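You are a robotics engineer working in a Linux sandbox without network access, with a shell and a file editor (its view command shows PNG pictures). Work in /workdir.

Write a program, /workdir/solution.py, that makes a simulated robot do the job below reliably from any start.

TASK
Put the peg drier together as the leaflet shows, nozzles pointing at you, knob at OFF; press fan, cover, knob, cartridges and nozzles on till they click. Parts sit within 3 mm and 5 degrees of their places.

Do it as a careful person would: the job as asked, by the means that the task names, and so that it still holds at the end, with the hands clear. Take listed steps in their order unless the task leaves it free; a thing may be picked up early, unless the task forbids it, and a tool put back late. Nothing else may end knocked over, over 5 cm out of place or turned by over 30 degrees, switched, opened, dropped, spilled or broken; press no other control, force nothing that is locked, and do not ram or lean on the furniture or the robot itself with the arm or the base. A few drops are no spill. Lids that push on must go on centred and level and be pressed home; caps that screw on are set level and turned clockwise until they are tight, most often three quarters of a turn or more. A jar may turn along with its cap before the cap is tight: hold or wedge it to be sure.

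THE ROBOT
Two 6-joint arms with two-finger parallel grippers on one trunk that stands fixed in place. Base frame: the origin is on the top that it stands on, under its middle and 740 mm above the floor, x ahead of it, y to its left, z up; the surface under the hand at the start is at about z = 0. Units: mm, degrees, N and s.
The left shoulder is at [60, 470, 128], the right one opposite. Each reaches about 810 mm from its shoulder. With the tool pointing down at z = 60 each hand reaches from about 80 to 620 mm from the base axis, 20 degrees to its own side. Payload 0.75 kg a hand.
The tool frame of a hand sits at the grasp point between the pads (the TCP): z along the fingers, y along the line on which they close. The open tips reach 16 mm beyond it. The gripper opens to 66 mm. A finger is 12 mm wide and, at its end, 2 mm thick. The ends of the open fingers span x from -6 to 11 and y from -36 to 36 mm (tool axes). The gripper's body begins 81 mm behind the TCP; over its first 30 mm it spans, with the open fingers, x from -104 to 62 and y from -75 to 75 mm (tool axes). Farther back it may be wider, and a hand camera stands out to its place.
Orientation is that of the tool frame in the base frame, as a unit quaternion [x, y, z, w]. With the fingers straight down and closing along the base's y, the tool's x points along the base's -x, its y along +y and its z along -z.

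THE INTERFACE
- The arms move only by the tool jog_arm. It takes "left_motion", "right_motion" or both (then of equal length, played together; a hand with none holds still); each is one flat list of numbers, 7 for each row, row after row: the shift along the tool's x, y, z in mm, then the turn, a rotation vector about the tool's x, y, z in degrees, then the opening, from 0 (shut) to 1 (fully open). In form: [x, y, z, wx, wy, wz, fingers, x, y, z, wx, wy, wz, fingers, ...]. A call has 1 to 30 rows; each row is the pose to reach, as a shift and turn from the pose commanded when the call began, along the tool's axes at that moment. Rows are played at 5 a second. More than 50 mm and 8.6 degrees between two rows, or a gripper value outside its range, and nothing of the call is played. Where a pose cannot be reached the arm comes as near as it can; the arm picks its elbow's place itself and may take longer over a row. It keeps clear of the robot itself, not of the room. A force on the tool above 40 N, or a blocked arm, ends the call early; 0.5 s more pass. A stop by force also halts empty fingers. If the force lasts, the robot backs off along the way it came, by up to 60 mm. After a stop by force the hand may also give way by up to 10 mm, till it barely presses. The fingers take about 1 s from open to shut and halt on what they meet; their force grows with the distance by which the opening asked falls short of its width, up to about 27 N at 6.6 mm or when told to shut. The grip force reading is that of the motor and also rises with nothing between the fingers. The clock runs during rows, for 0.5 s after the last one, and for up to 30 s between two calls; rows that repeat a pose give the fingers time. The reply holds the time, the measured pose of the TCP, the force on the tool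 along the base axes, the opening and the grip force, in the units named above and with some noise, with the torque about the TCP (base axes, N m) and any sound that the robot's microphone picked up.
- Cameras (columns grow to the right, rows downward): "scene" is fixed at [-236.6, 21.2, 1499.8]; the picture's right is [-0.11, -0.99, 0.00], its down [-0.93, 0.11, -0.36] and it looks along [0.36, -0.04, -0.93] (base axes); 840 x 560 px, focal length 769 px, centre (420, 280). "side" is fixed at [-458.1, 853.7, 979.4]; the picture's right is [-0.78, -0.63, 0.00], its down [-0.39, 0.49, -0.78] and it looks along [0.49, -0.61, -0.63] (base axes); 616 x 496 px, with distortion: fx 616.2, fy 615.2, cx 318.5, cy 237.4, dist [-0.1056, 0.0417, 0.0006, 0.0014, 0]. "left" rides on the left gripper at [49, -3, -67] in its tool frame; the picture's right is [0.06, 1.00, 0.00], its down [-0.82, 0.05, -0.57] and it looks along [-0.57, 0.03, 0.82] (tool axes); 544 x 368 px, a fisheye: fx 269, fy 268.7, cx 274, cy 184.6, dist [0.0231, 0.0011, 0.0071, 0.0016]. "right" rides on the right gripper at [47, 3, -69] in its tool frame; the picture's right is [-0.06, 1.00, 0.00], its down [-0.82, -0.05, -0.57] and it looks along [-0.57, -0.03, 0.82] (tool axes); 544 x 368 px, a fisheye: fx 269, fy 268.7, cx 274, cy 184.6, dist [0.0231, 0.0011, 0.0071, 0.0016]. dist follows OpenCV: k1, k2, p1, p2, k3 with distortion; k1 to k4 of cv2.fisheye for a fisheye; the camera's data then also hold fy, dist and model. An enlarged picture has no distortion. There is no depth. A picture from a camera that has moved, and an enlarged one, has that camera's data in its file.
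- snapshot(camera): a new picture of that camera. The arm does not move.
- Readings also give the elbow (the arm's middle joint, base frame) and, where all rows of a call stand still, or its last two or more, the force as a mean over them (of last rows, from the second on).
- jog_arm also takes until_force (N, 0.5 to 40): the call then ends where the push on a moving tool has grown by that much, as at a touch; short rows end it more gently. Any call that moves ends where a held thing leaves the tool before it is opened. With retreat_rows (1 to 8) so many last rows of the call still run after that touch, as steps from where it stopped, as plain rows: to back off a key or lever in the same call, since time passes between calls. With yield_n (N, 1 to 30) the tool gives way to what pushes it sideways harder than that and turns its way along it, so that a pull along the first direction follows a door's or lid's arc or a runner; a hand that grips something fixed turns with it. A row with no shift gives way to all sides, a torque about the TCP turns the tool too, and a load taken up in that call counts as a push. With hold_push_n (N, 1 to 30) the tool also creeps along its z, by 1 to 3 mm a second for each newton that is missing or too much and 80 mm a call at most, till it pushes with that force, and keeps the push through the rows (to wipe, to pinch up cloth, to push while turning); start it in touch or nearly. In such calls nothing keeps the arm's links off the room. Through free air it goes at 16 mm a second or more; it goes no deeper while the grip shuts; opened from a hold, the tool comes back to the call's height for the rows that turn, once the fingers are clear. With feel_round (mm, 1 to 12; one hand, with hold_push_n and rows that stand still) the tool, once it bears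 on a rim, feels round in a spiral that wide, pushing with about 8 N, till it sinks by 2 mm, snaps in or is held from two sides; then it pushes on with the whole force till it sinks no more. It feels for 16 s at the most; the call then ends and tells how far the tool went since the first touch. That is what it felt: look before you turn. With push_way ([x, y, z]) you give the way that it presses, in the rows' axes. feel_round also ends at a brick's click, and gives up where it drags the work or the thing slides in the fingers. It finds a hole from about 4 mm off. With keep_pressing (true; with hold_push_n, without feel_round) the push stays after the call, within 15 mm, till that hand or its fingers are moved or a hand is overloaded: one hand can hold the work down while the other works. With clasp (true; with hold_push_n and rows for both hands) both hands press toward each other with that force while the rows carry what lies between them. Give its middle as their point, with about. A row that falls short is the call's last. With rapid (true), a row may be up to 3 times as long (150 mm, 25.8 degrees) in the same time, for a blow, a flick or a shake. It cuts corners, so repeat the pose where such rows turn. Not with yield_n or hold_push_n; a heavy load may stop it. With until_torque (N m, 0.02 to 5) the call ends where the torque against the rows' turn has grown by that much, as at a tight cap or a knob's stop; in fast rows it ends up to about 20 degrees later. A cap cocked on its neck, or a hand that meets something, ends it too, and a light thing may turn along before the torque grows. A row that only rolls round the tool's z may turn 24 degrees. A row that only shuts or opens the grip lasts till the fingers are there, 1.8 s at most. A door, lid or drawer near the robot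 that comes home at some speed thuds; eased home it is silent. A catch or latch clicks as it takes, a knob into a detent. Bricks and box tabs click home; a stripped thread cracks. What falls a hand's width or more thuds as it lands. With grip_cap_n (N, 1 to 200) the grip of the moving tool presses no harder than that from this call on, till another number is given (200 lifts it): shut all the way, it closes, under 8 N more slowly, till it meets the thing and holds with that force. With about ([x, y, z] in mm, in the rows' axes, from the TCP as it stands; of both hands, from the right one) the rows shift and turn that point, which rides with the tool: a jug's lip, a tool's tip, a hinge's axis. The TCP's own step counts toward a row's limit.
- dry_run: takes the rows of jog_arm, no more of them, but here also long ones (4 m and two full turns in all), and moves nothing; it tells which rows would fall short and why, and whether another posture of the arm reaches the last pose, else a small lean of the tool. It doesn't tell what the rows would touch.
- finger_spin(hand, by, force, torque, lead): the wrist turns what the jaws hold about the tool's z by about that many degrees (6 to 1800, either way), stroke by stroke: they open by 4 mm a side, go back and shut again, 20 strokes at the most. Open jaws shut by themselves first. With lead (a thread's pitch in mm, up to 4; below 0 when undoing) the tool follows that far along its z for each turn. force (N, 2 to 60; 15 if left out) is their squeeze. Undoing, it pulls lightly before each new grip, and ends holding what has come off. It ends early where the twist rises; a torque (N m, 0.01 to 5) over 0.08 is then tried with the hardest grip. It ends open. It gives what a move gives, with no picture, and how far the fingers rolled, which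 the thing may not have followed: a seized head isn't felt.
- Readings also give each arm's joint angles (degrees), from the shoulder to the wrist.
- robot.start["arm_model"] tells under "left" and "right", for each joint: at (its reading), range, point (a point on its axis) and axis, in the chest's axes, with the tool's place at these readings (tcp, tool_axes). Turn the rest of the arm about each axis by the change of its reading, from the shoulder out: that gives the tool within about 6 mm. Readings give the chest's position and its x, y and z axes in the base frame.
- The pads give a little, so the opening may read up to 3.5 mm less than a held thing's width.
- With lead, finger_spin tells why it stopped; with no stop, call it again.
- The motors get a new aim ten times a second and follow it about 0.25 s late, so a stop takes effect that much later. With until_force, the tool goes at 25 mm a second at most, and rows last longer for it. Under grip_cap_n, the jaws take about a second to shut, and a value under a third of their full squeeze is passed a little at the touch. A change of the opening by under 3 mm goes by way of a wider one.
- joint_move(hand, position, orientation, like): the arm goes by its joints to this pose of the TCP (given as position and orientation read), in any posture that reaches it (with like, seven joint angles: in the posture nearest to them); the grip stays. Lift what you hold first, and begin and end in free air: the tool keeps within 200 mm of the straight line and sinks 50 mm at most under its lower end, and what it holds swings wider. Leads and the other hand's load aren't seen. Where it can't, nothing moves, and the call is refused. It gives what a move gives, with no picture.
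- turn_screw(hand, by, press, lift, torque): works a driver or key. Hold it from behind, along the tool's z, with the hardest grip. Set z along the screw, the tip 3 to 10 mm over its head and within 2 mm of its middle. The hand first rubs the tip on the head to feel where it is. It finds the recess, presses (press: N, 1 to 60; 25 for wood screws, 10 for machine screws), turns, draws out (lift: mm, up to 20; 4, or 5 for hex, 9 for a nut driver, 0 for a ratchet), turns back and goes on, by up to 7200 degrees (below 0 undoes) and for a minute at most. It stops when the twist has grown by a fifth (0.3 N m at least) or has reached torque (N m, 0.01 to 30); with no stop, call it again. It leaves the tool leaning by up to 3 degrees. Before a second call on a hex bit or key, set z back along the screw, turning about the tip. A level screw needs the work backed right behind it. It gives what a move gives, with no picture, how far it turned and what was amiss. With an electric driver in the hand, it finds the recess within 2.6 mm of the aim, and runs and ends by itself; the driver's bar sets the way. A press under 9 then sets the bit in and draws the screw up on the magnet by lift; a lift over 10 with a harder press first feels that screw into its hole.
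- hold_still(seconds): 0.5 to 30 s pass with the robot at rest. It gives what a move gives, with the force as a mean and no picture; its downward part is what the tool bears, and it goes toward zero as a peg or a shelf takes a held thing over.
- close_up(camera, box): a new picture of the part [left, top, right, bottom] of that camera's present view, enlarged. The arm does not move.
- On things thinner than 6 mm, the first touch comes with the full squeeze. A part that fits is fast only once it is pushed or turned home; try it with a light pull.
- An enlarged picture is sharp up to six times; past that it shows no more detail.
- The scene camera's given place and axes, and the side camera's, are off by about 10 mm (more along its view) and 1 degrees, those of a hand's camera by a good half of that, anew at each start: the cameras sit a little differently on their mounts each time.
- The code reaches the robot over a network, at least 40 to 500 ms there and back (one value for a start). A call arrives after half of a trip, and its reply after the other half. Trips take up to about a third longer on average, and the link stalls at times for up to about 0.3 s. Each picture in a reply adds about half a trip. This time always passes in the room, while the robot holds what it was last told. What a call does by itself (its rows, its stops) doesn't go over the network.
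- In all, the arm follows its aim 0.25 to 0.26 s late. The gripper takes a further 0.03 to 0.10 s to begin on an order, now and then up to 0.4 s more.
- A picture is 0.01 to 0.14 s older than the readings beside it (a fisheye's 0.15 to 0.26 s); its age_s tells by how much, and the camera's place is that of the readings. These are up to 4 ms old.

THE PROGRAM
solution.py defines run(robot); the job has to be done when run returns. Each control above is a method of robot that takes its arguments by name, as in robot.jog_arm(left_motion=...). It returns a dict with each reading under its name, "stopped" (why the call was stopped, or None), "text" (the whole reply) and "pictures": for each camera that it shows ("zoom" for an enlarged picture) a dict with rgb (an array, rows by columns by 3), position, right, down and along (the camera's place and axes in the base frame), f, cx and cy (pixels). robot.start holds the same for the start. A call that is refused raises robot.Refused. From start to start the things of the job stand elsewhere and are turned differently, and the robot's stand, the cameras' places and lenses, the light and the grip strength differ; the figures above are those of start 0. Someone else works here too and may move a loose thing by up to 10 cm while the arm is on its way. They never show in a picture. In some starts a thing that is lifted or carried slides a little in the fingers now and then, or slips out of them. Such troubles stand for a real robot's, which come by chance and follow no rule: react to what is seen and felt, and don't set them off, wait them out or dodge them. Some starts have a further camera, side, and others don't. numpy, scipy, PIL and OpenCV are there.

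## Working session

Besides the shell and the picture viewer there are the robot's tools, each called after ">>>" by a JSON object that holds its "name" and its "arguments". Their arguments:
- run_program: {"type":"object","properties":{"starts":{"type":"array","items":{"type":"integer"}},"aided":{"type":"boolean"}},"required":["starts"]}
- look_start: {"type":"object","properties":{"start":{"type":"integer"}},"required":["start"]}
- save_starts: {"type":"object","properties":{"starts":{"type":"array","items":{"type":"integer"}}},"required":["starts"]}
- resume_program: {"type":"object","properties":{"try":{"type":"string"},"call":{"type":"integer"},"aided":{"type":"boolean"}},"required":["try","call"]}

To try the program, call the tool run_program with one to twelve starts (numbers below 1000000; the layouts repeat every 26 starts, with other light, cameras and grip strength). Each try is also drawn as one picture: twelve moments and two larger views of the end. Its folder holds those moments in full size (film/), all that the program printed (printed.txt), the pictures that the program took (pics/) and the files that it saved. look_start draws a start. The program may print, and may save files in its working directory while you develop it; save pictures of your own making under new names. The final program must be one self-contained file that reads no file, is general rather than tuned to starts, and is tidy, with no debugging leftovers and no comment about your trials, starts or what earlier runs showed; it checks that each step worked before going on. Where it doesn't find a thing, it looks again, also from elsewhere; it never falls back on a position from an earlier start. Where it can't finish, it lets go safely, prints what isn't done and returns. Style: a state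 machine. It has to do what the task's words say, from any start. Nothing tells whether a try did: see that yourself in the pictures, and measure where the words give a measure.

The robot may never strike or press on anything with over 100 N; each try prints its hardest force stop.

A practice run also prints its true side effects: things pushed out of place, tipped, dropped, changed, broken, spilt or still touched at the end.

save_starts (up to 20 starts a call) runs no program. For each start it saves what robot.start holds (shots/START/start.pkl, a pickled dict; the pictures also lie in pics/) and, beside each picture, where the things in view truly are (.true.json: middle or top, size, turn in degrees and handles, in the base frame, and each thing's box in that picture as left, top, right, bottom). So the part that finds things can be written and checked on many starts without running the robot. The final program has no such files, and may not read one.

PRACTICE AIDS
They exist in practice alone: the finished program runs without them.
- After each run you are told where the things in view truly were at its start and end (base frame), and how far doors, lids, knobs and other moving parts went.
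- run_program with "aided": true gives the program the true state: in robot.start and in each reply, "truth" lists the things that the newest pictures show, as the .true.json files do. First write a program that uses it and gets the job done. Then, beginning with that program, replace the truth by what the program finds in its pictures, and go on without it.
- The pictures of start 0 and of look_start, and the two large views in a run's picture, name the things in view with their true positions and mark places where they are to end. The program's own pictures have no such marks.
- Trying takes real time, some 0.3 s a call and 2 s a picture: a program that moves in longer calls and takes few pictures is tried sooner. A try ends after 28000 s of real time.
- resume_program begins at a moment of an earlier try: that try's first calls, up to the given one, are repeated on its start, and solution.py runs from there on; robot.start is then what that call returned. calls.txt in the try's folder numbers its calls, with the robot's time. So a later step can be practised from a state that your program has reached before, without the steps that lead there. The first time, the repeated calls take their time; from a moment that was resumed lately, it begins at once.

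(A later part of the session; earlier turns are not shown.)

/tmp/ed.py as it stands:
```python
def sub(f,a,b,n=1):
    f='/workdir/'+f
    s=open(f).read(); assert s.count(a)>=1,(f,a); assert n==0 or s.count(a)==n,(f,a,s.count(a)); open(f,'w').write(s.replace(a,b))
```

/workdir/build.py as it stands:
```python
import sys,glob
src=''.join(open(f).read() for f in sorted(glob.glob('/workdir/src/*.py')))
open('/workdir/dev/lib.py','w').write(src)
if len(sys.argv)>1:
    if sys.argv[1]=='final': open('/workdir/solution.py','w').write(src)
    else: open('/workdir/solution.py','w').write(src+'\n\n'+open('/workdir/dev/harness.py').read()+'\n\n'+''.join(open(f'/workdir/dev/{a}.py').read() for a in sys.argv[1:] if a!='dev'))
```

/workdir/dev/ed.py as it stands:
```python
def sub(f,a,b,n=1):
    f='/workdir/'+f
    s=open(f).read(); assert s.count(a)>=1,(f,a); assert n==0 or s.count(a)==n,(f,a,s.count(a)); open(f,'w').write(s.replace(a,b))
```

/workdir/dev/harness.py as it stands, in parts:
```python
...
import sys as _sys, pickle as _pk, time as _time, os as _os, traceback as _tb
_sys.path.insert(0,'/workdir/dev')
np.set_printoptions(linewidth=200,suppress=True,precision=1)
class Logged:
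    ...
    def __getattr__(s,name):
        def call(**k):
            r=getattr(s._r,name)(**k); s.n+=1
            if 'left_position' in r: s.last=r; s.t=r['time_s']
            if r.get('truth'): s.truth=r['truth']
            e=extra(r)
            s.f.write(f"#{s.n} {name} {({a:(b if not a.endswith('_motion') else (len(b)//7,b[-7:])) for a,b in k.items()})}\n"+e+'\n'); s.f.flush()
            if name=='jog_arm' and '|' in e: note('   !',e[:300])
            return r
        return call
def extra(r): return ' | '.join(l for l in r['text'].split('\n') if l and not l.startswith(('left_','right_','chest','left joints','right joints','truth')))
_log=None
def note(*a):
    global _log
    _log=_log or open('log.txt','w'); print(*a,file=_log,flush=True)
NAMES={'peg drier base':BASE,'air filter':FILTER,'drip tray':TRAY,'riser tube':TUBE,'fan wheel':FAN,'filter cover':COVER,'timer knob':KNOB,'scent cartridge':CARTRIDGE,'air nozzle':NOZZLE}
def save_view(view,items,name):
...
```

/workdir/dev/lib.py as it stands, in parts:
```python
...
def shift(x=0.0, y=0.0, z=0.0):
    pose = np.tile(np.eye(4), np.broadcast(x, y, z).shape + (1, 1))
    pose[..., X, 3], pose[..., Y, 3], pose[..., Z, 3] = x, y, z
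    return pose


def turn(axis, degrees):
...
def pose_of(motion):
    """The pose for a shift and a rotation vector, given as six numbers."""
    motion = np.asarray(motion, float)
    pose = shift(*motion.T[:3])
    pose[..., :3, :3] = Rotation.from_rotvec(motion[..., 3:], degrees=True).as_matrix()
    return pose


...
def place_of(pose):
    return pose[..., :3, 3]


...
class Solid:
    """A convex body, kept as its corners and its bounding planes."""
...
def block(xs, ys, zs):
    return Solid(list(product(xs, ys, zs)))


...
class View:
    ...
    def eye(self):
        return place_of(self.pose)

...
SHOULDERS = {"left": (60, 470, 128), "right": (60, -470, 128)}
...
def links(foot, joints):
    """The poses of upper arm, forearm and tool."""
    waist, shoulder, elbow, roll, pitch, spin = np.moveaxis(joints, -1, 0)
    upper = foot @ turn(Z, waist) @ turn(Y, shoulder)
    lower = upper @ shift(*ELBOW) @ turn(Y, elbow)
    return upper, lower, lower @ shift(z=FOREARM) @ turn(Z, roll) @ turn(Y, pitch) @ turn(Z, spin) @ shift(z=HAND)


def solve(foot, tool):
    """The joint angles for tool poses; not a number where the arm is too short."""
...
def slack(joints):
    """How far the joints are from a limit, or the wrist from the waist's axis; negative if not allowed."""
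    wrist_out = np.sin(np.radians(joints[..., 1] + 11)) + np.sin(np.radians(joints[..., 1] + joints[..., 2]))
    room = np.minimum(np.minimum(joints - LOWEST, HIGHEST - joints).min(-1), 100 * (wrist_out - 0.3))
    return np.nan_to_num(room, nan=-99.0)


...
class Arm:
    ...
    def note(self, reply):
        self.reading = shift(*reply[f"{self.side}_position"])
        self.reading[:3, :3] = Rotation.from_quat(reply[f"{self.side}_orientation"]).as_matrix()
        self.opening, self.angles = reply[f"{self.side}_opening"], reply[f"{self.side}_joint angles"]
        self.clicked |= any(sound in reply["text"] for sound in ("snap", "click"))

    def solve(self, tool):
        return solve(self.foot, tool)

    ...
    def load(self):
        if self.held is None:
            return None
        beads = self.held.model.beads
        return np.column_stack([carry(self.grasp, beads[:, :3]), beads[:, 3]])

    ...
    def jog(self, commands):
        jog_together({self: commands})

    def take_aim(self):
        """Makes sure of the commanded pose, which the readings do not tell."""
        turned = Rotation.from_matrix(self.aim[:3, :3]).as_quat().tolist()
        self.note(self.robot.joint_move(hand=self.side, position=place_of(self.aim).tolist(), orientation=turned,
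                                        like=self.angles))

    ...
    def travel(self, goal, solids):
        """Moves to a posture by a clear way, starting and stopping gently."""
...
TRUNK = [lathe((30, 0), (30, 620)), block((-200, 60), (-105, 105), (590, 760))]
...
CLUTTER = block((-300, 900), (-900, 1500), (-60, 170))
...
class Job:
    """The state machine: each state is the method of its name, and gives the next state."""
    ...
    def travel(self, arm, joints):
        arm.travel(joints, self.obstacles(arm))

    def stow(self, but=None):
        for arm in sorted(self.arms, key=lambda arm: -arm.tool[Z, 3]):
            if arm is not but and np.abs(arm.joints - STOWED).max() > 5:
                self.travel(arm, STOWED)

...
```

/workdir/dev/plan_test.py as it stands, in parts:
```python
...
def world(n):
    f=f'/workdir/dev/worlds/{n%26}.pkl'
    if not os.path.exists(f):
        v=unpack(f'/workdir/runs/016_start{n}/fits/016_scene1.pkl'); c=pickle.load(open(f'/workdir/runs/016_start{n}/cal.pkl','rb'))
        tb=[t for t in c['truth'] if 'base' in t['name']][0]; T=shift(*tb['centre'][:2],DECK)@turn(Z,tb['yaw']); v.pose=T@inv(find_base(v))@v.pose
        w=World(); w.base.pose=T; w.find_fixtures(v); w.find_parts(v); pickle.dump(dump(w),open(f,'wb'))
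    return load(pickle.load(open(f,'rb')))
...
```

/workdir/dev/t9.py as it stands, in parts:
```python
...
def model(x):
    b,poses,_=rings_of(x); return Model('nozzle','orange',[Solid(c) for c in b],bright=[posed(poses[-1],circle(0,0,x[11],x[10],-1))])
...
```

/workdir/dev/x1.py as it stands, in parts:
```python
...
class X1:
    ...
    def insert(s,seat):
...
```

```bash
cd /workdir; tail -n 3 runs/017_start*/printed.txt | cut -c1-300; ls runs/017_start0 ; grep -n "truth-goal" runs/017_start0/log.txt | cut -c1-120; python - <<'E'
import json,glob
f=sorted(glob.glob('/workdir/shots/0/pics/*scene*.true.json'))[0]
d=json.load(open(f)); print(json.dumps(d)[:900])
E
free -m
```

```text
==> runs/017_start0/printed.txt <==
CHECK: the tube does not sit in its place
The drier is put together.
calls 1067 t=1690 cpu=114 setbacks 4

==> runs/017_start10/printed.txt <==
PLAN: no tube can be brought to its place
Not done: tube, nozzle, nozzle, nozzle, nozzle
calls 1035 t=2247 cpu=360 setbacks 43

==> runs/017_start2/printed.txt <==
PLAN: no tube can be brought to its place
Not done: tube, nozzle, nozzle, nozzle, nozzle
calls 1639 t=2460 cpu=442 setbacks 42

==> runs/017_start3/printed.txt <==
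PLAN: no tube can be brought to its place
Not done: tube, nozzle, nozzle, nozzle, nozzle
calls 1195 t=1961 cpu=281 setbacks 42
calls.txt
film
film.png
fits
log.txt
pics
printed.txt
solution.py
texts.txt
16:    truth-goal [-3.83 -0.48  0.  ] yaw 0.5 tilt 0
19:    truth-goal [-3.83 -0.48  0.  ] yaw 0.5 tilt 0
54:    truth-goal [-3.65  0.49 -0.43] yaw 104.5 tilt 0
138:    truth-goal [-4.38  0.17  2.5 ] yaw 160.5 tilt 13
142:    truth-goal [-3.83  0.52  0.  ] yaw 0.5 tilt 0
165:    truth-goal [-4.44  0.85 -0.02] yaw 161.6 tilt 0
193:    truth-goal [-4.49  0.52  0.54] yaw 144.5 tilt 0
222:    truth-goal [-5.03 -0.53 -0.1 ] yaw 179.6 tilt 1
262:    truth-goal [-2.7  -0.02  0.61] yaw -179.6 tilt 4
289:    truth-goal [-4.25 -0.31  0.71] yaw -0.5 tilt 0
329:    truth-goal [-6.    0.49 -0.29] yaw 0.5 tilt 0
345:    truth-goal [-6. -1.  0.] yaw -180.0 tilt 0
468:    truth-goal [-3.55  0.71 -0.36] yaw -179.5 tilt 0
501:    truth-goal [-5.12 -0.52  0.92] yaw 82.5 tilt 0
505:    truth-goal [-3.83 -0.48  0.  ] yaw 0.5 tilt 0
536:    truth-goal [-5.19  0.82  1.02] yaw 82.3 tilt 0
590:    truth-goal [-5.21 -0.26  2.83] yaw 9.2 tilt 0
680:    truth-goal [-3.83 -0.48  0.  ] yaw 0.5 tilt 0
690:    truth-goal [-4.   -3.    0.75] yaw -24.0 tilt 0
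780:    truth-goal [-2.5   2.78 -6.53] yaw -24.6 tilt 0
814:    truth-goal [-3.44  2.47  0.89] yaw 65.5 tilt 0
818:    truth-goal [-4.09 -1.03  0.  ] yaw 0.5 tilt 0
847:    truth-goal [-3.33 -0.92  0.68] yaw 64.4 tilt 0
863:    truth-goal [-4.63  2.17  0.56] yaw 1.0 tilt 0
892:    truth-goal [-4.48  0.17 -0.98] yaw -0.5 tilt 0
939:    truth-goal [-5.37 -0.83  0.56] yaw 4.0 tilt 0
968:    truth-goal [-4.56 -0.53 -0.91] yaw 0.5 tilt 0
1023:    truth-goal [-3.04 -0.07 -1.3 ] yaw -0.5 tilt 0
{"time_s": 0.0, "things": [{"name": "peg drier base", "centre": [405.0, -47.0, 38.0], "size": [320.0, 190.0, 76.0], "yaw": -96.0, "tilt": 0, "foot_top_z": [0.0, 76.0], "box": [338, 188, 499, 284]}, {"name": "air filter", "centre": [123.0, 237.0, 13.0], "size": [51.0, 51.0, 26.0], "yaw": 171.0, "tilt": 0, "foot_top_z": [0.0, 26.0], "box": [274, 371, 302, 399]}, {"name": "drip tray", "centre": [406.0, 193.0, 8.0], "size": [58.0, 170.0, 16.0], "yaw": -104.0, "tilt": 0, "foot_top_z": [0.0, 16.0], "box": [282, 211, 322, 291]}, {"name": "drip tray", "centre": [365.0, 343.0, 8.0], "size": [58.0, 170.0, 16.0], "yaw": 111.0, "tilt": 0, "foot_top_z": [0.0, 16.0], "box": [203, 235, 251, 311]}, {"name": "riser tube", "centre": [160.0, -155.0, 82.0], "size": [42.0, 42.0, 163.0], "yaw": 82.0, "tilt": 0, "foot_top_z": [0.0, 163.0], "box": [476, 318, 500, 355]}, {"name": "riser tube", "centre": [584.0, 
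               total        used        free      shared  buff/cache   available
Mem:            3984         351        3618          13         246        3633
Swap:              0           0           0
```

```bash
cd /workdir; cat dev/x4.py | head -40; sed -n 1,6p runs/017_start0/calls.txt | cut -c1-250; grep -n "TURN_BASE" -A14 runs/017_start10/log.txt | cut -c1-200 | head -90
```

```text
ROOM=[block((-300,900),(-900,1500),(-50,170)),block((690,900),(-900,1500),(0,1200)),block((-300,900),(-900,-597),(0,1200)),
      Solid([(x,y,z) for x,z in ((495,0),(720,0),(720,285),(650,285)) for y in (-260,230)]),
      lathe((30,0),(30,620)),block((-200,60),(-105,105),(590,760))]
def run(robot):
    r=Logged(robot); arms=[Arm(r,h) for h in SHOULDERS]; th=from_truth(r.truth); base=[t for t in th if t.model is BASE][0]; k=[0]; truth0=r.truth
    def solids(arm): return ROOM+[x for a in arms if a is not arm for x in a.solids()]
    def save(v,name,items=[]): k[0]+=1; shot(v,items,f'{k[0]:03d}_{name}')
    for a in arms: a.take_aim()
    for a in arms: a.travel(PARKED,solids(a))
    v=scene_view(r); v.screens=[x for a in arms for x in a.solids()]; save(v,'scene0')
    sightings={}
    for arm in arms:
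        for i,q in enumerate(calibration_postures(arm,place_of(base.pose),solids(arm))):
            arm.travel(q,solids(arm)); v=arm.look(carry(base.pose,BASE.corners)); first=len(sightings.get(arm,()))<2
            g=search(v,BASE,base.pose@turn(Z,np.arange(-10,11,2.)),70 if first else 30)[0]
            P,a=fit([v],BASE,g,[20,20,20,5,5,5],10,tries=10); save(v,'cal',[(BASE,P)])
            if a>.7: sightings.setdefault(arm,[]).append((arm.joints-arm.offsets,inv(v.pose)@P)); e=adjust(sightings,base)
            else: print('weak',k[0],round(a,2))
        arm.travel(PARKED,solids(arm))
    print('misfit',e)
    v=scene_view(r); v.screens=[x for a in arms for x in a.solids()]; save(v,'scene1',[(BASE,base.pose)])
    _pk.dump(dict(base=base.pose,truth0=truth0,truth=r.truth,sightings={a.side:s for a,s in sightings.items()},cal={a.side:(a.offsets,a.mount,a.foot,a.bracket) for a in arms}),open('cal.pkl','wb'))
    for arm,sg in zip(arms,(1,-1)):
        for p in ((180,250),(500,420)):
            p=np.array([p[0],p[1]*sg,0.]); qs,lean=viewpoints(arm,p,400,solids(arm))
            if len(qs):
                arm.travel(qs[(lean+norm(qs-arm.joints)*.1).argmin()],solids(arm)); save(arm.look(p+ring(230)),'sweep')
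    arm=arms[1]
    if robot.start['pictures']['scene']['f']>600:
      for m,dist in ((NOZZLE,230),(CARTRIDGE,260)):
        ts=[t for t in th if t.model is m]
        if ts:
            t=min(ts,key=lambda t:norm(t.middle-[300,-300,0])); qs,lean=viewpoints(arm,t.middle,dist+50,solids(arm),5); C=unit(place_of(arm.tool_at(qs)@arm.camera)-t.middle); ch=[np.array([0,0,1.])]
            for i in range(4 if m is NOZZLE else 2):
                if len(qs): j=(norm(C[:,None]-np.array(ch)).min(1)-.0005*norm(qs-arm.joints)).argmax(); ch.append(C[j]); arm.travel(qs[j],solids(arm)); save(arm.look(t.middle+62*np.vstack([np.eye(3),-np.eye(3)])),m.name,[(m,t.pose)])
1 0.8 s joint_move
2 1.7 s joint_move
3 6.7 s jog_arm
4 12.7 s jog_arm
5 13.0 s close_up
6 13.2 s close_up
55:TURN_BASE #80 t=203
56-    fit 0083_measure_base_base a=0.83 [ 2.43  0.19  0.05 -0.1   0.18 -1.5 ]
57-      ease #85 miss [ 0.16 -0.33 -0.45] rot [-0.14 -0.19  0.07] F [ 1. -2.  4.]
58-      ease #86 miss [-1.05 -0.64  1.86] rot [-0.02  0.03  0.1 ] F [ 1. -2.  4.]
59-    fit 0089_measure_base_base a=1.00 [-0.21 -6.95 -0.57  0.25  0.1   1.53]
60-      ease #91 miss [-0.35  0.21 -1.4 ] rot [0.07 0.06 0.07] F [-1. -2.  2.]
61-      ease #92 miss [0.1  0.17 1.36] rot [-0.12  0.23  0.11] F [0. 3. 5.]
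62-   ! time_s: 233.9 | stops so far: 1, the hardest at 40 N | stopped in row 4 (right hand): the force on the tool passed its limit at 40 N (the readings are from after the stop); the commanded pose 
63-  SETBACK stopped in row 4 (right hand): the force on the tool passed its limit at 40 N (the readings are from after the stop); the commanded pose is now the measured one #93
64-RECOVER #93 t=234
65-   ! time_s: 234.9 | stops so far: 1, the hardest at 40 N
66-   ! time_s: 237.1 | stops so far: 1, the hardest at 40 N
67-   ! time_s: 238.1 | stops so far: 1, the hardest at 40 N
68-   ! time_s: 240.3 | stops so far: 1, the hardest at 40 N
69-SURVEY #97 t=240
--
78:TURN_BASE #105 t=256
79-   ! time_s: 275.9 | stops so far: 1, the hardest at 40 N
80-   ! time_s: 282.5 | stops so far: 1, the hardest at 40 N
81-   ! time_s: 283.9 | stops so far: 1, the hardest at 40 N
82-    fit 0110_measure_base_base a=0.81 [-0.04  0.1   0.12  0.05  0.16 -0.14]
83-   ! time_s: 287.4 | stops so far: 1, the hardest at 40 N
84-   ! time_s: 288.3 | stops so far: 1, the hardest at 40 N
85-      ease #112 miss [-0.7  -0.49 -1.06] rot [0.06 0.23 0.31] F [ 2. -2.  4.]
86-   ! time_s: 289.9 | stops so far: 1, the hardest at 40 N
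87-      ease #113 miss [-0.26 -0.53  0.84] rot [0.06 0.12 0.3 ] F [ 1. -2.  4.]
88-   ! time_s: 291.1 | stops so far: 1, the hardest at 40 N
89-   ! time_s: 298.0 | stops so far: 1, the hardest at 40 N
90-    fit 0116_measure_base_base a=1.00 [-0.42 -0.71 -0.24  0.28  0.1   0.11]
91-   ! time_s: 300.4 | stops so far: 1, the hardest at 40 N
92-   ! time_s: 301.6 | stops so far: 1, the hardest at 40 N
--
112:TURN_BASE #133 t=328
113-   ! time_s: 348.6 | stops so far: 2, the hardest at 40 N
114-   ! time_s: 355.4 | stops so far: 2, the hardest at 40 N
115-    fit 0136_measure_base_base a=1.00 [-0.32  0.4  -0.43  0.2   0.05 -0.  ]
116-   ! time_s: 357.8 | stops so far: 2, the hardest at 40 N
117-   ! time_s: 358.8 | stops so far: 2, the hardest at 40 N
118-      ease #138 miss [ 0.15  0.66 -3.03] rot [-0.17 -0.44  0.04] F [ 13. -19.   1.]
119-   ! time_s: 359.9 | stops so far: 2, the hardest at 40 N
120-      ease #139 miss [ 0.14  0.56 -4.43] rot [-0.17 -0.44  0.04] F [ 13. -18.   1.]
121-   ! time_s: 360.9 | stops so far: 2, the hardest at 40 N
122-      ease #140 miss [ 0.16  0.64 -4.33] rot [-0.09 -0.36  0.04] F [ 12. -16.   2.]
123-   ! time_s: 361.9 | stops so far: 2, the hardest at 40 N
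124-      ease #141 miss [ 0.07  0.83 -5.92] rot [-0.01 -0.28 -0.13] F [ 16. -21.   1.]
125-   ! time_s: 363.1 | stops so far: 2, the hardest at 40 N
126-      ease #142 miss [1.22 0.18 2.29] rot [ 0.15  0.05 -0.2 ] F [  9. -13.   0.]
--
155:TURN_BASE #165 t=406
156-   ! time_s: 424.5 | stops so far: 3, the hardest at 40 N
157-   ! time_s: 430.9 | stops so far: 3, the hardest at 40 N
158-    fit 0168_measure_base_base a=1.00 [-0.07  0.22 -0.14 -0.2   0.39  0.15]
159-   ! time_s: 433.4 | stops so far: 3, the hardest at 40 N
160-   ! time_s: 434.4 | stops so far: 3, the hardest at 40 N
161-      ease #170 miss [-0.66 -0.64  0.37] rot [-0.17  0.42 -0.02] F [-0. -1.  4.]
162-   ! time_s: 436.0 | stops so far: 3, the hardest at 40 N
163-      ease #171 miss [0.25 0.46 0.36] rot [-0.09  0.07 -0.22] F [ 1. -1.  5.]
164-   ! time_s: 437.2 | stops so far: 3, the hardest at 40 N
165-   ! time_s: 443.9 | stops so far: 3, the hardest at 40 N
166-    fit 0174_measure_base_base a=1.00 [-0.12 -0.59 -0.63  0.26 -0.    0.02]
167-   ! time_s: 446.3 | stops so far: 3, the hardest at 40 N
168-   ! time_s: 447.5 | stops so far: 3, the hardest at 40 N
169-      ease #176 miss [-0.74  0.54 -0.53] rot [-0.24 -0.02 -0.08] F [-0. -1.  4.]
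```

```bash
cd /workdir
python - <<'E'
import sys; sys.path.insert(0,'/workdir/dev')
from ed import sub
sub('dev/harness.py',"""            e=extra(r)
""","""            e=extra(r); s.pending=(s.n,name,k,{a:b for a,b in r.items() if a not in('pictures','text')},e); s.dump()
""")
sub('dev/harness.py',"""        return call
def extra""","""        return call
    def dump(s):
        n,name,k,r,e=s.pending; job=globals().get('JOB'); arms=getattr(job,'arms',[])
        row=dict(n=n,name=name,args=k,reply=r,extra=e,state=getattr(job,'state',None),goal=getattr(job,'goal',None),base=job.world.base.pose if hasattr(job,'world') else None,
                 arms={a.side:dict(aim=a.aim,cal=(a.offsets,a.mount,a.foot),held=a.held and a.held.model.name,grasp=a.grasp) for a in arms})
        with open('calls.pkl','ab') as f: _pk.dump(row,f)
def extra""")
sub('dev/harness.py',"if name=='jog_arm' and '|' in e: note('   !',e[:300])","if name=='jog_arm' and ('heard' in e or r['stopped'] or 'reach' in e): note('   !',' | '.join(x for x in e.split(' | ')[1:] if not x.startswith('stops so'))[:200])")
E
cat > dev/calls.py <<'E'
"""load calls.pkl: adds per arm q (reading joints), c (commanded joints after the call), q0/c0 (before), tool (corrected)"""
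import pickle,sys; sys.path.insert(0,'/workdir/dev')
from lib import *
np.set_printoptions(linewidth=200,suppress=True,precision=2)
def load(run):
    rows=[]; f=open(f'/workdir/runs/{run}/calls.pkl','rb')
    while True:
        try: rows.append(pickle.load(f))
        except Exception: break
    last={}
    for r in rows:
        for s,a in r['arms'].items():
            nom=shift(*SHOULDERS[s]); rep=r['reply']
            if f'{s}_position' in rep:
                P=shift(*rep[f'{s}_position']); P[:3,:3]=Rotation.from_quat(rep[f'{s}_orientation']).as_matrix(); a['q']=solve(nom,P)
                a['F']=np.array(rep[f'{s}_ft_force']); a['T']=np.array(rep[f'{s}_ft_torque'])
            else: a['q']=last.get(s,np.zeros(6))
            a['q0']=last.get(s,a['q']); last[s]=a['q']; a['c0']=a['c']=solve(nom,a['aim']); a['rows']=None
            m=r['args'].get(f'{s}_motion')
            if m is not None:
                a['rows']=solve(nom,a['aim']@pose_of(np.reshape(m,(-1,7))[:,:6])); a['c']=a['rows'][-1]
            a['tool']=links(a['cal'][2],a['q']+a['cal'][0])[2]
    return rows
E
cat > dev/x5.py <<'E'
def run(robot):
    global JOB
    r=Logged(robot); JOB=job=Job(r); k=int(_os.getcwd().split('start')[-1]); rng=np.random.default_rng(k)
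    job.rough_room=TRUNK+[CLUTTER,block((690,900),(-900,1500),(0,1200)),block((-300,900),(-900,-597),(0,1200)),Solid([(x,y,z) for x,z in ((495,0),(720,0),(720,285),(650,285)) for y in (-260,230)])]
    for a in job.arms: a.take_aim()
    job.stow(); arm=job.arms[k%2]; waist=(-55,55)[k%2]
    for rad,lean in (((270,0),(520,0),(660,35)) if k%4<2 else ((400,0),(570,0),(480,-30))):
        for z in (240,260,290):
            q=arm.solve(arm.foot@turn(Z,waist)@shift(rad,0,z-128)@turn(Y,180-lean))
            if slack(q)>3: break
        else: print('skip',rad); continue
        job.state='go'; job.travel(arm,q)
        job.state=f'stair{rad}'; w=np.array([.06,.2,.15,.1,.08,.1])
        for d in [1]*12+[-1]*22+[1]*16: arm.jog([arm.command+d*w])
        job.state=f'creep{rad}'
        for s in (.5,1,4): arm.note(r.hold_still(seconds=s))
        c=arm.command; job.state=f'rand{rad}'
        for i in range(45):
            n=(1,3,6)[i%3]; arm.jog(np.linspace(arm.command,c+rng.uniform(-1,1,6)*[.8,2,2,1,1,1],n+1)[1:])
            if i%9==8: arm.note(r.hold_still(seconds=.5))
    print('done',r.n,r.t)
E
python build.py x5 && python -c "import ast;ast.parse(open('solution.py').read())"
```

```text
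(no output)
```

>>> {"name": "run_program", "arguments": {"starts": [100,101,102,103]}}

```text
start 100: the program ran to its end; ended at 126 s after 108 calls; force stops 0; side effects: none; picture: runs/018_start100/film.png
truly, at the start (base frame, mm): peg drier base middle [284.0, -40.0, 38.0], turned -90.0 degrees; air filter middle [168.0, 291.0, 13.0], turned 96.0 degrees; drip tray middle [556.0, 362.0, 8.0], turned -109.0 degrees; drip tray middle [196.0, 189.0, 8.0], turned -88.0 degrees; riser tube middle [593.0, -518.0, 82.0], turned -130.0 degrees; riser tube middle [546.0, -280.0, 82.0], turned -16.0 degrees; riser tube middle [186.0, -353.0, 82.0], turned 26.0 degrees; riser tube middle [323.0, -484.0, 18.0], turned -144.0 degrees; fan wheel middle [470.0, 18.0, 16.0], turned 103.0 degrees; filter cover middle [391.0, 225.0, 13.0], turned -9.0 degrees; timer knob middle [133.0, -182.0, 10.0], turned 88.0 degrees; scent cartridge middle [464.0, -567.0, 20.0], turned 25.0 degrees; scent cartridge middle [642.0, -290.0, 20.0], turned 174.0 degrees; air nozzle middle [380.0, -249.0, 51.0], turned 82.0 degrees; air nozzle middle [220.0, -250.0, 43.0], turned -117.0 degrees; air nozzle middle [300.0, -366.0, 43.0], turned 92.0 degrees
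truly, at the end (base frame, mm): peg drier base middle [284.0, -40.0, 38.0], turned -90.0 degrees; air filter middle [168.0, 291.0, 13.0], turned 96.0 degrees; drip tray middle [556.0, 362.0, 8.0], turned -109.0 degrees; drip tray middle [196.0, 189.0, 8.0], turned -88.0 degrees; riser tube middle [593.0, -518.0, 82.0], turned -130.0 degrees; riser tube middle [546.0, -280.0, 82.0], turned -16.0 degrees; riser tube middle [186.0, -353.0, 82.0], turned 26.0 degrees; riser tube middle [323.0, -484.0, 18.0], turned -144.0 degrees; fan wheel middle [470.0, 18.0, 16.0], turned 103.0 degrees; filter cover middle [391.0, 225.0, 13.0], turned -9.0 degrees; timer knob middle [133.0, -182.0, 10.0], turned 88.0 degrees; scent cartridge middle [464.0, -567.0, 20.0], turned 25.0 degrees; scent cartridge middle [642.0, -290.0, 20.0], turned 174.0 degrees; air nozzle middle [380.0, -249.0, 51.0], turned 82.0 degrees; air nozzle middle [220.0, -250.0, 43.0], turned -117.0 degrees; air nozzle middle [300.0, -366.0, 43.0], turned 92.0 degrees
skip 520
skip 660
done 108 126.4

start 101: the program ran to its end; ended at 154 s after 108 calls; force stops 0; side effects: none; picture: runs/018_start101/film.png
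truly, at the start (base frame, mm): peg drier base middle [359.0, -48.0, 38.0], turned -90.0 degrees; air filter middle [221.0, 377.0, 13.0], turned -175.0 degrees; drip tray middle [421.0, 176.0, 8.0], turned -91.0 degrees; drip tray middle [410.0, 425.0, 8.0], turned 3.0 degrees; riser tube middle [598.0, -426.0, 82.0], turned -178.0 degrees; riser tube middle [527.0, -365.0, 82.0], turned -61.0 degrees; riser tube middle [339.0, -567.0, 82.0], turned 148.0 degrees; riser tube middle [506.0, -558.0, 18.0], turned 40.0 degrees; fan wheel middle [266.0, 154.0, 16.0], turned -98.0 degrees; filter cover middle [159.0, 32.0, 13.0], turned -114.0 degrees; timer knob middle [106.0, -127.0, 10.0], turned 18.0 degrees; scent cartridge middle [181.0, -90.0, 20.0], turned -67.0 degrees; scent cartridge middle [172.0, -363.0, 20.0], turned -5.0 degrees; air nozzle middle [208.0, -242.0, 15.0], turned -40.0 degrees; air nozzle middle [332.0, -339.0, 51.0], turned -105.0 degrees; air nozzle middle [332.0, -403.0, 51.0], turned -82.0 degrees
truly, at the end (base frame, mm): peg drier base middle [359.0, -48.0, 38.0], turned -90.0 degrees; air filter middle [221.0, 377.0, 13.0], turned -175.0 degrees; drip tray middle [421.0, 176.0, 8.0], turned -91.0 degrees; drip tray middle [410.0, 425.0, 8.0], turned 3.0 degrees; riser tube middle [598.0, -426.0, 82.0], turned -178.0 degrees; riser tube middle [527.0, -365.0, 82.0], turned -61.0 degrees; riser tube middle [339.0, -567.0, 82.0], turned 148.0 degrees; riser tube middle [506.0, -558.0, 18.0], turned 40.0 degrees; fan wheel middle [266.0, 154.0, 16.0], turned -98.0 degrees; filter cover middle [159.0, 32.0, 13.0], turned -114.0 degrees; timer knob middle [106.0, -127.0, 10.0], turned 18.0 degrees; scent cartridge middle [181.0, -90.0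, 20.0], turned -67.0 degrees; scent cartridge middle [172.0, -363.0, 20.0], turned -5.0 degrees; air nozzle middle [208.0, -242.0, 15.0], turned -40.0 degrees; air nozzle middle [332.0, -339.0, 51.0], turned -105.0 degrees; air nozzle middle [332.0, -403.0, 51.0], turned -82.0 degrees
skip 520
skip 660
done 108 153.5

start 102: the program ran to its end; ended at 165 s after 109 calls; force stops 0; side effects: none; picture: runs/018_start102/film.png
truly, at the start (base frame, mm): peg drier base middle [325.0, 79.0, 38.0], turned -1.0 degrees; air filter middle [268.0, 447.0, 13.0], turned -40.0 degrees; drip tray middle [429.0, 284.0, 8.0], turned -113.0 degrees; drip tray middle [411.0, 461.0, 8.0], turned -25.0 degrees; riser tube middle [363.0, -69.0, 82.0], turned -87.0 degrees; riser tube middle [178.0, -214.0, 82.0], turned 68.0 degrees; riser tube middle [235.0, -318.0, 82.0], turned -144.0 degrees; riser tube middle [667.0, -425.0, 82.0], turned 116.0 degrees; fan wheel middle [121.0, 228.0, 16.0], turned 141.0 degrees; filter cover middle [33.0, 331.0, 13.0], turned -77.0 degrees; timer knob middle [162.0, -118.0, 10.0], turned -160.0 degrees; scent cartridge middle [107.0, -299.0, 20.0], turned 36.0 degrees; scent cartridge middle [258.0, -127.0, 20.0], turned -119.0 degrees; air nozzle middle [195.0, -235.0, 15.0], turned 125.0 degrees; air nozzle middle [376.0, -234.0, 51.0], turned -106.0 degrees; air nozzle middle [220.0, -412.0, 43.0], turned -112.0 degrees
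truly, at the end (base frame, mm): peg drier base middle [325.0, 79.0, 38.0], turned -1.0 degrees; air filter middle [268.0, 447.0, 13.0], turned -40.0 degrees; drip tray middle [429.0, 284.0, 8.0], turned -113.0 degrees; drip tray middle [411.0, 461.0, 8.0], turned -25.0 degrees; riser tube middle [363.0, -69.0, 82.0], turned -87.0 degrees; riser tube middle [178.0, -214.0, 82.0], turned 68.0 degrees; riser tube middle [235.0, -318.0, 82.0], turned -144.0 degrees; riser tube middle [667.0, -425.0, 82.0], turned 116.0 degrees; fan wheel middle [121.0, 228.0, 16.0], turned 141.0 degrees; filter cover middle [33.0, 331.0, 13.0], turned -77.0 degrees; timer knob middle [162.0, -118.0, 10.0], turned -160.0 degrees; scent cartridge middle [107.0, -299.0, 20.0], turned 36.0 degrees; scent cartridge middle [258.0, -127.0, 20.0], turned -119.0 degrees; air nozzle middle [195.0, -235.0, 15.0], turned 125.0 degrees; air nozzle middle [376.0, -234.0, 51.0], turned -106.0 degrees; air nozzle middle [220.0, -412.0, 43.0], turned -112.0 degrees
skip 570
skip 480
done 109 164.5

start 103: the program ran to its end; ended at 139 s after 108 calls; force stops 0; side effects: none; picture: runs/018_start103/film.png
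truly, at the start (base frame, mm): peg drier base middle [419.0, -42.0, 38.0], turned -91.0 degrees; air filter middle [563.0, 341.0, 13.0], turned 41.0 degrees; drip tray middle [175.0, 23.0, 8.0], turned -41.0 degrees; drip tray middle [241.0, 455.0, 8.0], turned -121.0 degrees; riser tube middle [648.0, -344.0, 82.0], turned -90.0 degrees; riser tube middle [542.0, -384.0, 82.0], turned 136.0 degrees; riser tube middle [298.0, -213.0, 18.0], turned -103.0 degrees; riser tube middle [306.0, -578.0, 82.0], turned -108.0 degrees; fan wheel middle [436.0, 181.0, 16.0], turned 27.0 degrees; filter cover middle [164.0, 295.0, 13.0], turned 45.0 degrees; timer knob middle [216.0, -248.0, 10.0], turned 88.0 degrees; scent cartridge middle [286.0, -352.0, 20.0], turned -82.0 degrees; scent cartridge middle [122.0, -264.0, 20.0], turned -30.0 degrees; air nozzle middle [370.0, -277.0, 51.0], turned -78.0 degrees; air nozzle middle [370.0, -332.0, 51.0], turned -105.0 degrees; air nozzle middle [370.0, -396.0, 51.0], turned -82.0 degrees
truly, at the end (base frame, mm): peg drier base middle [419.0, -42.0, 38.0], turned -91.0 degrees; air filter middle [563.0, 341.0, 13.0], turned 41.0 degrees; drip tray middle [175.0, 23.0, 8.0], turned -41.0 degrees; drip tray middle [241.0, 455.0, 8.0], turned -121.0 degrees; riser tube middle [648.0, -344.0, 82.0], turned -90.0 degrees; riser tube middle [542.0, -384.0, 82.0], turned 136.0 degrees; riser tube middle [298.0, -213.0, 18.0], turned -103.0 degrees; riser tube middle [306.0, -578.0, 82.0], turned -108.0 degrees; fan wheel middle [436.0, 181.0, 16.0], turned 27.0 degrees; filter cover middle [164.0, 295.0, 13.0], turned 45.0 degrees; timer knob middle [216.0, -248.0, 10.0], turned 88.0 degrees; scent cartridge middle [286.0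, -352.0, 20.0], turned -82.0 degrees; scent cartridge middle [122.0, -264.0, 20.0], turned -30.0 degrees; air nozzle middle [370.0, -277.0, 51.0], turned -78.0 degrees; air nozzle middle [370.0, -332.0, 51.0], turned -105.0 degrees; air nozzle middle [370.0, -396.0, 51.0], turned -82.0 degrees
skip 570
skip 480
done 108 139.3
```

```bash
cd /workdir; export OMP_NUM_THREADS=1; cat > dev/id1.py <<'E'
from calls import *
R=load(sys.argv[1]); s=sys.argv[2]
for r in R:
    a=r['arms'][s]
    if r['state'] and r['state'][:5] in ('stair','creep'): print(r['state'][:2],r['n'],'dq',(a['q']-a['q0']).round(2),'c-q',(a['c']-a['q']).round(2),'F',a['F'].round(0))
print(a['q'])
E
cd dev; python id1.py 018_start102 left | cut -c1-130
```

```text
st 7 dq [ 0.03  0.53  0.01 -0.01  0.49  0.03] c-q [-0.18  0.02 -0.92 -0.05  0.56 -0.16] F [-2.  4. -1.]
st 8 dq [ 0.05  0.23  0.04 -0.06  0.34  0.04] c-q [-0.16 -0.02 -0.81  0.11  0.3  -0.1 ] F [-5.  6. -3.]
st 9 dq [-0.    0.08 -0.01  0.1  -0.02  0.  ] c-q [-0.1   0.11 -0.65  0.11  0.4  -0.01] F [ 1. -2.  6.]
st 10 dq [ 0.12  0.36  0.08  0.05 -0.03  0.12] c-q [-0.16 -0.05 -0.58  0.16  0.51 -0.03] F [-1.  1.  2.]
st 11 dq [ 0.04  0.27  0.07  0.35  0.23 -0.04] c-q [-0.14 -0.12 -0.5  -0.09  0.36  0.12] F [-1.  2.  2.]
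st 12 dq [ 0.04  0.11  0.17 -0.05  0.08  0.04] c-q [-0.12 -0.03 -0.52  0.06  0.36  0.18] F [ 2. -2.  5.]
st 13 dq [-0.04  0.24 -0.    0.06  0.17  0.37] c-q [-0.02 -0.07 -0.37  0.1   0.27 -0.09] F [ 1. -2.  5.]
st 14 dq [ 0.03  0.25  0.15  0.26 -0.14  0.04] c-q [ 0.02 -0.11 -0.37 -0.05  0.49 -0.03] F [-0.  0.  3.]
st 15 dq [-0.    0.3  -0.05  0.05  0.16  0.  ] c-q [ 0.08 -0.22 -0.17 -0.    0.41  0.07] F [-1.  0.  2.]
st 16 dq [0.1  0.11 0.09 0.01 0.05 0.1 ] c-q [ 0.04 -0.13 -0.11  0.09  0.44  0.07] F [ 1. -2.  4.]
st 17 dq [0.04 0.33 0.22 0.26 0.22 0.05] c-q [ 0.05 -0.26 -0.18 -0.06  0.3   0.12] F [-2.  2. -0.]
st 18 dq [-0.05  0.23 -0.09  0.05  0.26 -0.05] c-q [ 0.16 -0.29  0.06 -0.01  0.11  0.26] F [-1. -0.  3.]
st 19 dq [ 0.07  0.03  0.01 -0.05  0.33 -0.03] c-q [ 0.03 -0.52 -0.1  -0.06 -0.3   0.19] F [-4.  7. -4.]
st 20 dq [-0.02  0.03 -0.05 -0.    0.01 -0.02] c-q [-0.01 -0.75 -0.2  -0.16 -0.39  0.11] F [-7. 10. -7.]
st 21 dq [-0.01 -0.1   0.1  -0.3  -0.16  0.12] c-q [-0.06 -0.85 -0.45  0.04 -0.31 -0.12] F [-3.  5. -3.]
st 22 dq [ 0.02  0.   -0.05 -0.05 -0.37 -0.04] c-q [-0.14 -1.06 -0.56 -0.01 -0.02 -0.18] F [ 2. -3.  0.]
st 23 dq [-0.02  0.03 -0.08 -0.    0.05 -0.02] c-q [-0.18 -1.29 -0.62 -0.1  -0.15 -0.26] F [-1.  3. -6.]
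st 24 dq [-0.01  0.02 -0.15 -0.1   0.08 -0.02] c-q [-0.23 -1.51 -0.62 -0.1  -0.31 -0.35] F [-1.  2. -6.]
st 25 dq [-0.15 -0.08 -0.05 -0.01 -0.12 -0.15] c-q [-0.14 -1.63 -0.72 -0.19 -0.27 -0.3 ] F [ 1.  0. -5.]
st 26 dq [ 0.05 -0.04 -0.27 -0.1   0.   -0.05] c-q [-0.25 -1.79 -0.6  -0.19 -0.35 -0.34] F [ 1. -1. -6.]
st 27 dq [-0.08 -0.33 -0.12 -0.21  0.09 -0.09] c-q [-0.23 -1.66 -0.63 -0.08 -0.52 -0.35] F [ 1.  0. -5.]
st 28 dq [-0.12 -0.53  0.1  -0.   -0.34 -0.18] c-q [-0.17 -1.34 -0.88 -0.18 -0.26 -0.28] F [ 1. -1. -6.]
st 29 dq [-0.04  0.06 -0.36 -0.    0.04 -0.14] c-q [-0.18 -1.59 -0.67 -0.27 -0.39 -0.23] F [ 1. -0. -6.]
st 30 dq [-0.03 -0.38  0.02 -0.3  -0.06  0.06] c-q [-0.22 -1.42 -0.84 -0.07 -0.41 -0.39] F [ 2. -2. -4.]
st 31 dq [-0.05 -0.05 -0.26 -0.05 -0.09 -0.21] c-q [-0.23 -1.56 -0.72 -0.12 -0.4  -0.28] F [-0. -1. -5.]
st 32 dq [-0.1  -0.11 -0.14  0.   -0.   -0.1 ] c-q [-0.19 -1.65 -0.73 -0.22 -0.47 -0.28] F [ 1. -1. -6.]
st 33 dq [-0.11 -0.64 -0.21 -0.08 -0.48  0.04] c-q [-0.14 -1.21 -0.67 -0.24 -0.07 -0.42] F [ 5. -6.  0.]
st 34 dq [-0.   -0.09 -0.11  0.   -0.06 -0.  ] c-q [-0.2  -1.32 -0.71 -0.34 -0.09 -0.52] F [-2.  2. -7.]
st 35 dq [-0.18  0.02 -0.18 -0.1   0.11 -0.19] c-q [-0.08 -1.54 -0.69 -0.34 -0.28 -0.43] F [-1.  1. -7.]
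st 36 dq [-0.09 -0.22 -0.2  -0.24 -0.36 -0.62] c-q [-0.05 -1.52 -0.64 -0.2  -0.    0.09] F [ 4. -6. -1.]
st 37 dq [ 0.02 -0.15 -0.35 -0.09  0.19 -0.15] c-q [-0.12 -1.57 -0.44 -0.21 -0.27  0.14] F [-0.  2. -6.]
st 38 dq [-0.23 -0.02 -0.17  0.01 -0.07 -0.23] c-q [ 0.05 -1.75 -0.42 -0.32 -0.28  0.27] F [ 3. -3. -2.]
st 39 dq [-0.1  -0.46  0.09 -0.23 -0.41 -0.11] c-q [ 0.08 -1.49 -0.66 -0.19  0.05  0.28] F [ 5. -6.  1.]
st 40 dq [ 0.02 -0.23 -0.09 -0.09  0.01 -0.09] c-q [ 0.   -1.46 -0.72 -0.2  -0.04  0.27] F [ 4. -6. -0.]
st 41 dq [-0.   -0.09  0.05 -0.    0.05  0.25] c-q [ 0.07 -1.17 -0.62 -0.09 -0.01  0.12] F [-0. -1. -3.]
st 42 dq [ 0.05 -0.01 -0.01 -0.1  -0.04  0.05] c-q [ 0.07 -0.96 -0.46  0.11  0.11  0.17] F [  7. -10.   6.]
st 43 dq [-0.01 -0.12  0.14  0.31 -0.11  0.02] c-q [ 0.14 -0.64 -0.45 -0.1   0.31  0.25] F [ 2. -4.  2.]
st 44 dq [-0.05  0.03 -0.04  0.15  0.22 -0.04] c-q [ 0.25 -0.47 -0.26 -0.15  0.16  0.39] F [ 0. -1.  0.]
st 45 dq [ 0.07  0.01  0.17 -0.02  0.33  0.06] c-q [ 0.24 -0.27 -0.28 -0.03 -0.09  0.43] F [-3.  4. -2.]
st 46 dq [ 0.19  0.04  0.08 -0.06 -0.02  0.19] c-q [ 0.11 -0.12 -0.21  0.13  0.    0.34] F [ 2. -3.  6.]
st 47 dq [0.13 0.13 0.21 0.03 0.08 0.65] c-q [ 0.04 -0.05 -0.26  0.19  0.01 -0.21] F [ 1. -2.  4.]
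st 48 dq [-0.05  0.43  0.04  0.4   0.   -0.01] c-q [ 0.14 -0.27 -0.15 -0.11  0.08 -0.09] F [-1.  1.  1.]
st 49 dq [ 0.09 -0.01  0.34 -0.06  0.03  0.09] c-q [ 0.11 -0.06 -0.34  0.05  0.13 -0.08] F [ 1. -2.  6.]
st 50 dq [-0.01  0.2   0.16  0.04  0.06 -0.01] c-q [ 0.18 -0.06 -0.35  0.11  0.16  0.02] F [ 2. -2.  6.]
st 51 dq [ 0.08  0.04  0.28 -0.   -0.06  0.08] c-q [ 0.16  0.11 -0.48  0.21  0.3   0.04] F [ 1. -1.  5.]
st 52 dq [0.   0.19 0.11 0.46 0.06 0.04] c-q [ 0.22  0.12 -0.44 -0.15  0.31  0.11] F [ 0. -2.  4.]
st 53 dq [ 0.23  0.45  0.06 -0.06  0.11  0.23] c-q [ 0.05 -0.13 -0.35  0.01  0.28 -0.02] F [ 0. -0.  3.]
st 54 dq [ 0.02 -0.09  0.39 -0.   -0.05  0.02] c-q [ 0.09  0.16 -0.59  0.11  0.41  0.06] F [ 1. -1.  3.]
st 55 dq [0.06 0.28 0.02 0.05 0.12 0.06] c-q [ 0.09  0.08 -0.46  0.17  0.37  0.1 ] F [ 1. -2.  4.]
st 56 dq [ 0.06  0.15  0.15  0.26 -0.04  0.07] c-q [ 0.09  0.13 -0.45  0.01  0.5   0.13] F [ 2. -2.  4.]
cr 57 dq [-0.01  0.12  0.04 -0.    0.1  -0.01] c-q [ 0.1   0.01 -0.5   0.01  0.4   0.14] F [ 0. -2.  3.]
cr 58 dq [-0.02  0.06 -0.    0.05  0.09 -0.02] c-q [ 0.12 -0.05 -0.49 -0.04  0.3   0.15] F [-0. -1.  4.]
cr 59 dq [ 0.06  0.    0.14 -0.05 -0.04  0.05] c-q [ 0.06 -0.05 -0.63  0.01  0.34  0.1 ] F [0. 0. 1.]
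[-54.56   8.88  79.05   1.12  94.94   1.1 ]
```

```bash
cd /workdir/dev; export OMP_NUM_THREADS=1; cat > id2.py <<'E'
from calls import *
R=load(sys.argv[1]); s=sys.argv[2]
print({k:v for k,v in R[20]['reply'].items() if k.startswith(s)})
def jac(q,foot):
    P=links(foot,q+0.001*np.eye(7,6))[2]
    return np.array([np.append(place_of(P[i])-place_of(P[6]),Rotation.from_matrix(P[i][:3,:3]@P[6][:3,:3].T).as_rotvec()*1000) for i in range(6)]).T/np.radians(.001)/1000
for r in R[6:59]:
    a=r['arms'][s]; tau=-jac(a['q'],shift(*SHOULDERS[s])).T@np.append(a['F'],a['T'])
    print(r['n'],np.array(r['reply'][s+'_joint angles'])[[0,1,3,4,5,6]],'c',a['c'][[1,2,4]],'tau',tau)
E
python id2.py 018_start102 left | cut -c1-330 | head -36
```

```text
{'left_position': [291.1, 150.3, 213.7], 'left_orientation': [0.466, 0.883, 0.028, -0.039], 'left_ft_force': [-2.8, 4.9, -3.4], 'left_ft_torque': [0.22, 0.01, 0.0], 'left_opening': 65.8, 'left_gripper_force': 0.0, 'left_joint angles': [54.6, 10.6, 0.0, 79.3, -0.9, 95.6, -1.1], 'left_elbow': [124.5, 379.6, 411.8], "left joints al
7 [54.9  8.1 78.6 -0.1 94.1 -0.4] c [ 8.08 77.71 94.59] tau [-0.09  0.29 -0.83  0.01 -0.6  -0.02]
8 [54.9  8.4 78.6 -0.1 94.5 -0.4] c [ 8.28 77.86 94.67] tau [ 0.11 -0.11 -1.96  0.14 -1.18  0.03]
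9 [54.9  8.4 78.7 -0.2 94.4 -0.4] c [ 8.48 78.01 94.75] tau [ 0.12  1.74  1.66  0.17 -0.02 -0.01]
10 [54.7  8.8 78.7 -0.2 94.4 -0.6] c [ 8.68 78.16 94.83] tau [ 0.06  1.17  0.64  0.11 -0.1   0.01]
11 [54.7  9.1 78.7 -0.5 94.7 -0.6] c [ 8.88 78.31 94.91] tau [-0.24  1.08  0.3  -0.03 -0.17  0.01]
12 [54.7  9.1 79.  -0.6 94.7 -0.6] c [ 9.08 78.46 94.99] tau [-0.17  1.51  1.81 -0.05  0.43 -0.01]
13 [54.7  9.3 79.1 -0.6 94.7 -1. ] c [ 9.28 78.61 95.07] tau [0.09 1.67 1.85 0.12 0.4  0.03]
14 [54.7  9.7 79.1 -0.9 94.7 -1. ] c [ 9.48 78.76 95.15] tau [ 0.04  1.5   1.02  0.13  0.15 -0.  ]
15 [54.7  9.9 79.1 -0.9 94.9 -1. ] c [ 9.68 78.91 95.23] tau [0.19 1.3  0.84 0.13 0.09 0.02]
16 [54.6 10.  79.2 -0.9 94.9 -1.1] c [ 9.88 79.06 95.31] tau [0.08 1.67 1.8  0.01 0.46 0.01]
17 [54.6 10.4 79.3 -1.2 95.2 -1.1] c [10.08 79.21 95.39] tau [ 0.06  0.43 -0.37  0.14 -0.28 -0.02]
18 [54.6 10.6 79.3 -1.2 95.3 -1.1] c [10.28 79.36 95.47] tau [0.31 1.31 0.92 0.17 0.05 0.02]
19 [54.6 10.6 79.3 -1.2 95.7 -1.1] c [10.08 79.21 95.39] tau [-0.42 -0.61 -2.33 -0.17 -1.17 -0.01]
20 [54.6 10.6 79.3 -1.2 95.7 -1.1] c [ 9.88 79.06 95.31] tau [-0.08 -1.33 -4.05 -0.11 -2.01 -0.01]
21 [54.6 10.6 79.3 -0.9 95.6 -1.1] c [ 9.68 78.91 95.23] tau [-0.24 -1.05 -2.25 -0.22 -1.24  0.01]
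22 [54.6 10.6 79.2 -0.8 95.3 -1.1] c [ 9.48 78.76 95.15] tau [ 0.13 -0.49  0.46 -0.03  0.4   0.02]
23 [54.6 10.6 79.2 -0.8 95.3 -1.1] c [ 9.28 78.61 95.07] tau [-0.26 -1.93 -2.   -0.24 -0.11  0.03]
24 [54.6 10.6 79.1 -0.7 95.3 -1.1] c [ 9.08 78.46 94.99] tau [-0.12 -1.95 -1.95 -0.17 -0.18  0.  ]
25 [54.7 10.5 79.  -0.7 95.2 -0.9] c [ 8.88 78.31 94.91] tau [-0.25 -2.12 -1.4  -0.2   0.22 -0.02]
26 [54.7 10.5 78.8 -0.7 95.2 -0.9] c [ 8.68 78.16 94.83] tau [ 0.09 -2.29 -1.3  -0.06  0.42 -0.02]
27 [54.8 10.1 78.7 -0.4 95.2 -0.8] c [ 8.48 78.01 94.75] tau [-0.32 -2.16 -1.47 -0.2   0.15  0.01]
28 [54.9  9.7 78.7 -0.4 95.  -0.6] c [ 8.28 77.86 94.67] tau [-0.24 -2.47 -1.52 -0.05  0.17 -0.01]
29 [54.9  9.6 78.4 -0.4 95.  -0.5] c [ 8.08 77.71 94.59] tau [-0.3  -2.3  -1.32 -0.18  0.43 -0.04]
30 [55.   9.3 78.4  0.  95.  -0.5] c [ 7.88 77.56 94.51] tau [-0.21 -2.   -0.76 -0.19  0.44 -0.02]
31 [55.   9.3 78.1  0.  94.9 -0.4] c [ 7.68 77.41 94.43] tau [ 0.26 -2.26 -1.49  0.11  0.14 -0.02]
32 [55.1  9.1 78.   0.  94.9 -0.3] c [ 7.48 77.26 94.35] tau [-0.05 -2.49 -1.54 -0.02  0.3   0.  ]
33 [55.2  8.5 77.8  0.1 94.4 -0.2] c [ 7.28 77.11 94.27] tau [-0.28 -1.18  1.2  -0.27  1.37  0.  ]
34 [55.2  8.4 77.7  0.1 94.4 -0.2] c [ 7.08 76.96 94.19] tau [ 0.37 -2.19 -2.23  0.09 -0.25 -0.01]
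35 [55.4  8.4 77.5  0.1 94.4  0. ] c [ 6.88 76.81 94.11] tau [ 0.13 -2.28 -1.9  -0.08  0.05 -0.02]
36 [55.5  8.2 77.3  0.4 94.   0.6] c [ 6.68 76.66 94.03] tau [-0.07 -1.48  0.69 -0.17  1.16 -0.01]
37 [55.5  8.1 76.9  0.5 94.3  0.7] c [ 6.48 76.51 93.95] tau [-0.26 -2.13 -1.95 -0.21 -0.13  0.03]
38 [55.7  8.  76.8  0.5 94.1  0.9] c [ 6.28 76.36 93.87] tau [-0.2  -1.64 -0.14 -0.12  0.58 -0.03]
39 [55.7  7.6 76.8  0.8 93.8  1. ] c [ 6.08 76.21 93.79] tau [-0.27 -0.73  1.34 -0.23  1.23  0.02]
40 [55.7  7.3 76.8  0.8 93.8  1. ] c [ 5.88 76.06 93.71] tau [-0.09 -1.26  0.75 -0.05  1.08 -0.02]
41 [55.7  7.3 76.8  0.8 93.9  0.8] c [ 6.08 76.21 93.79] tau [ 0.21 -1.09 -0.67  0.17  0.3  -0.01]
```

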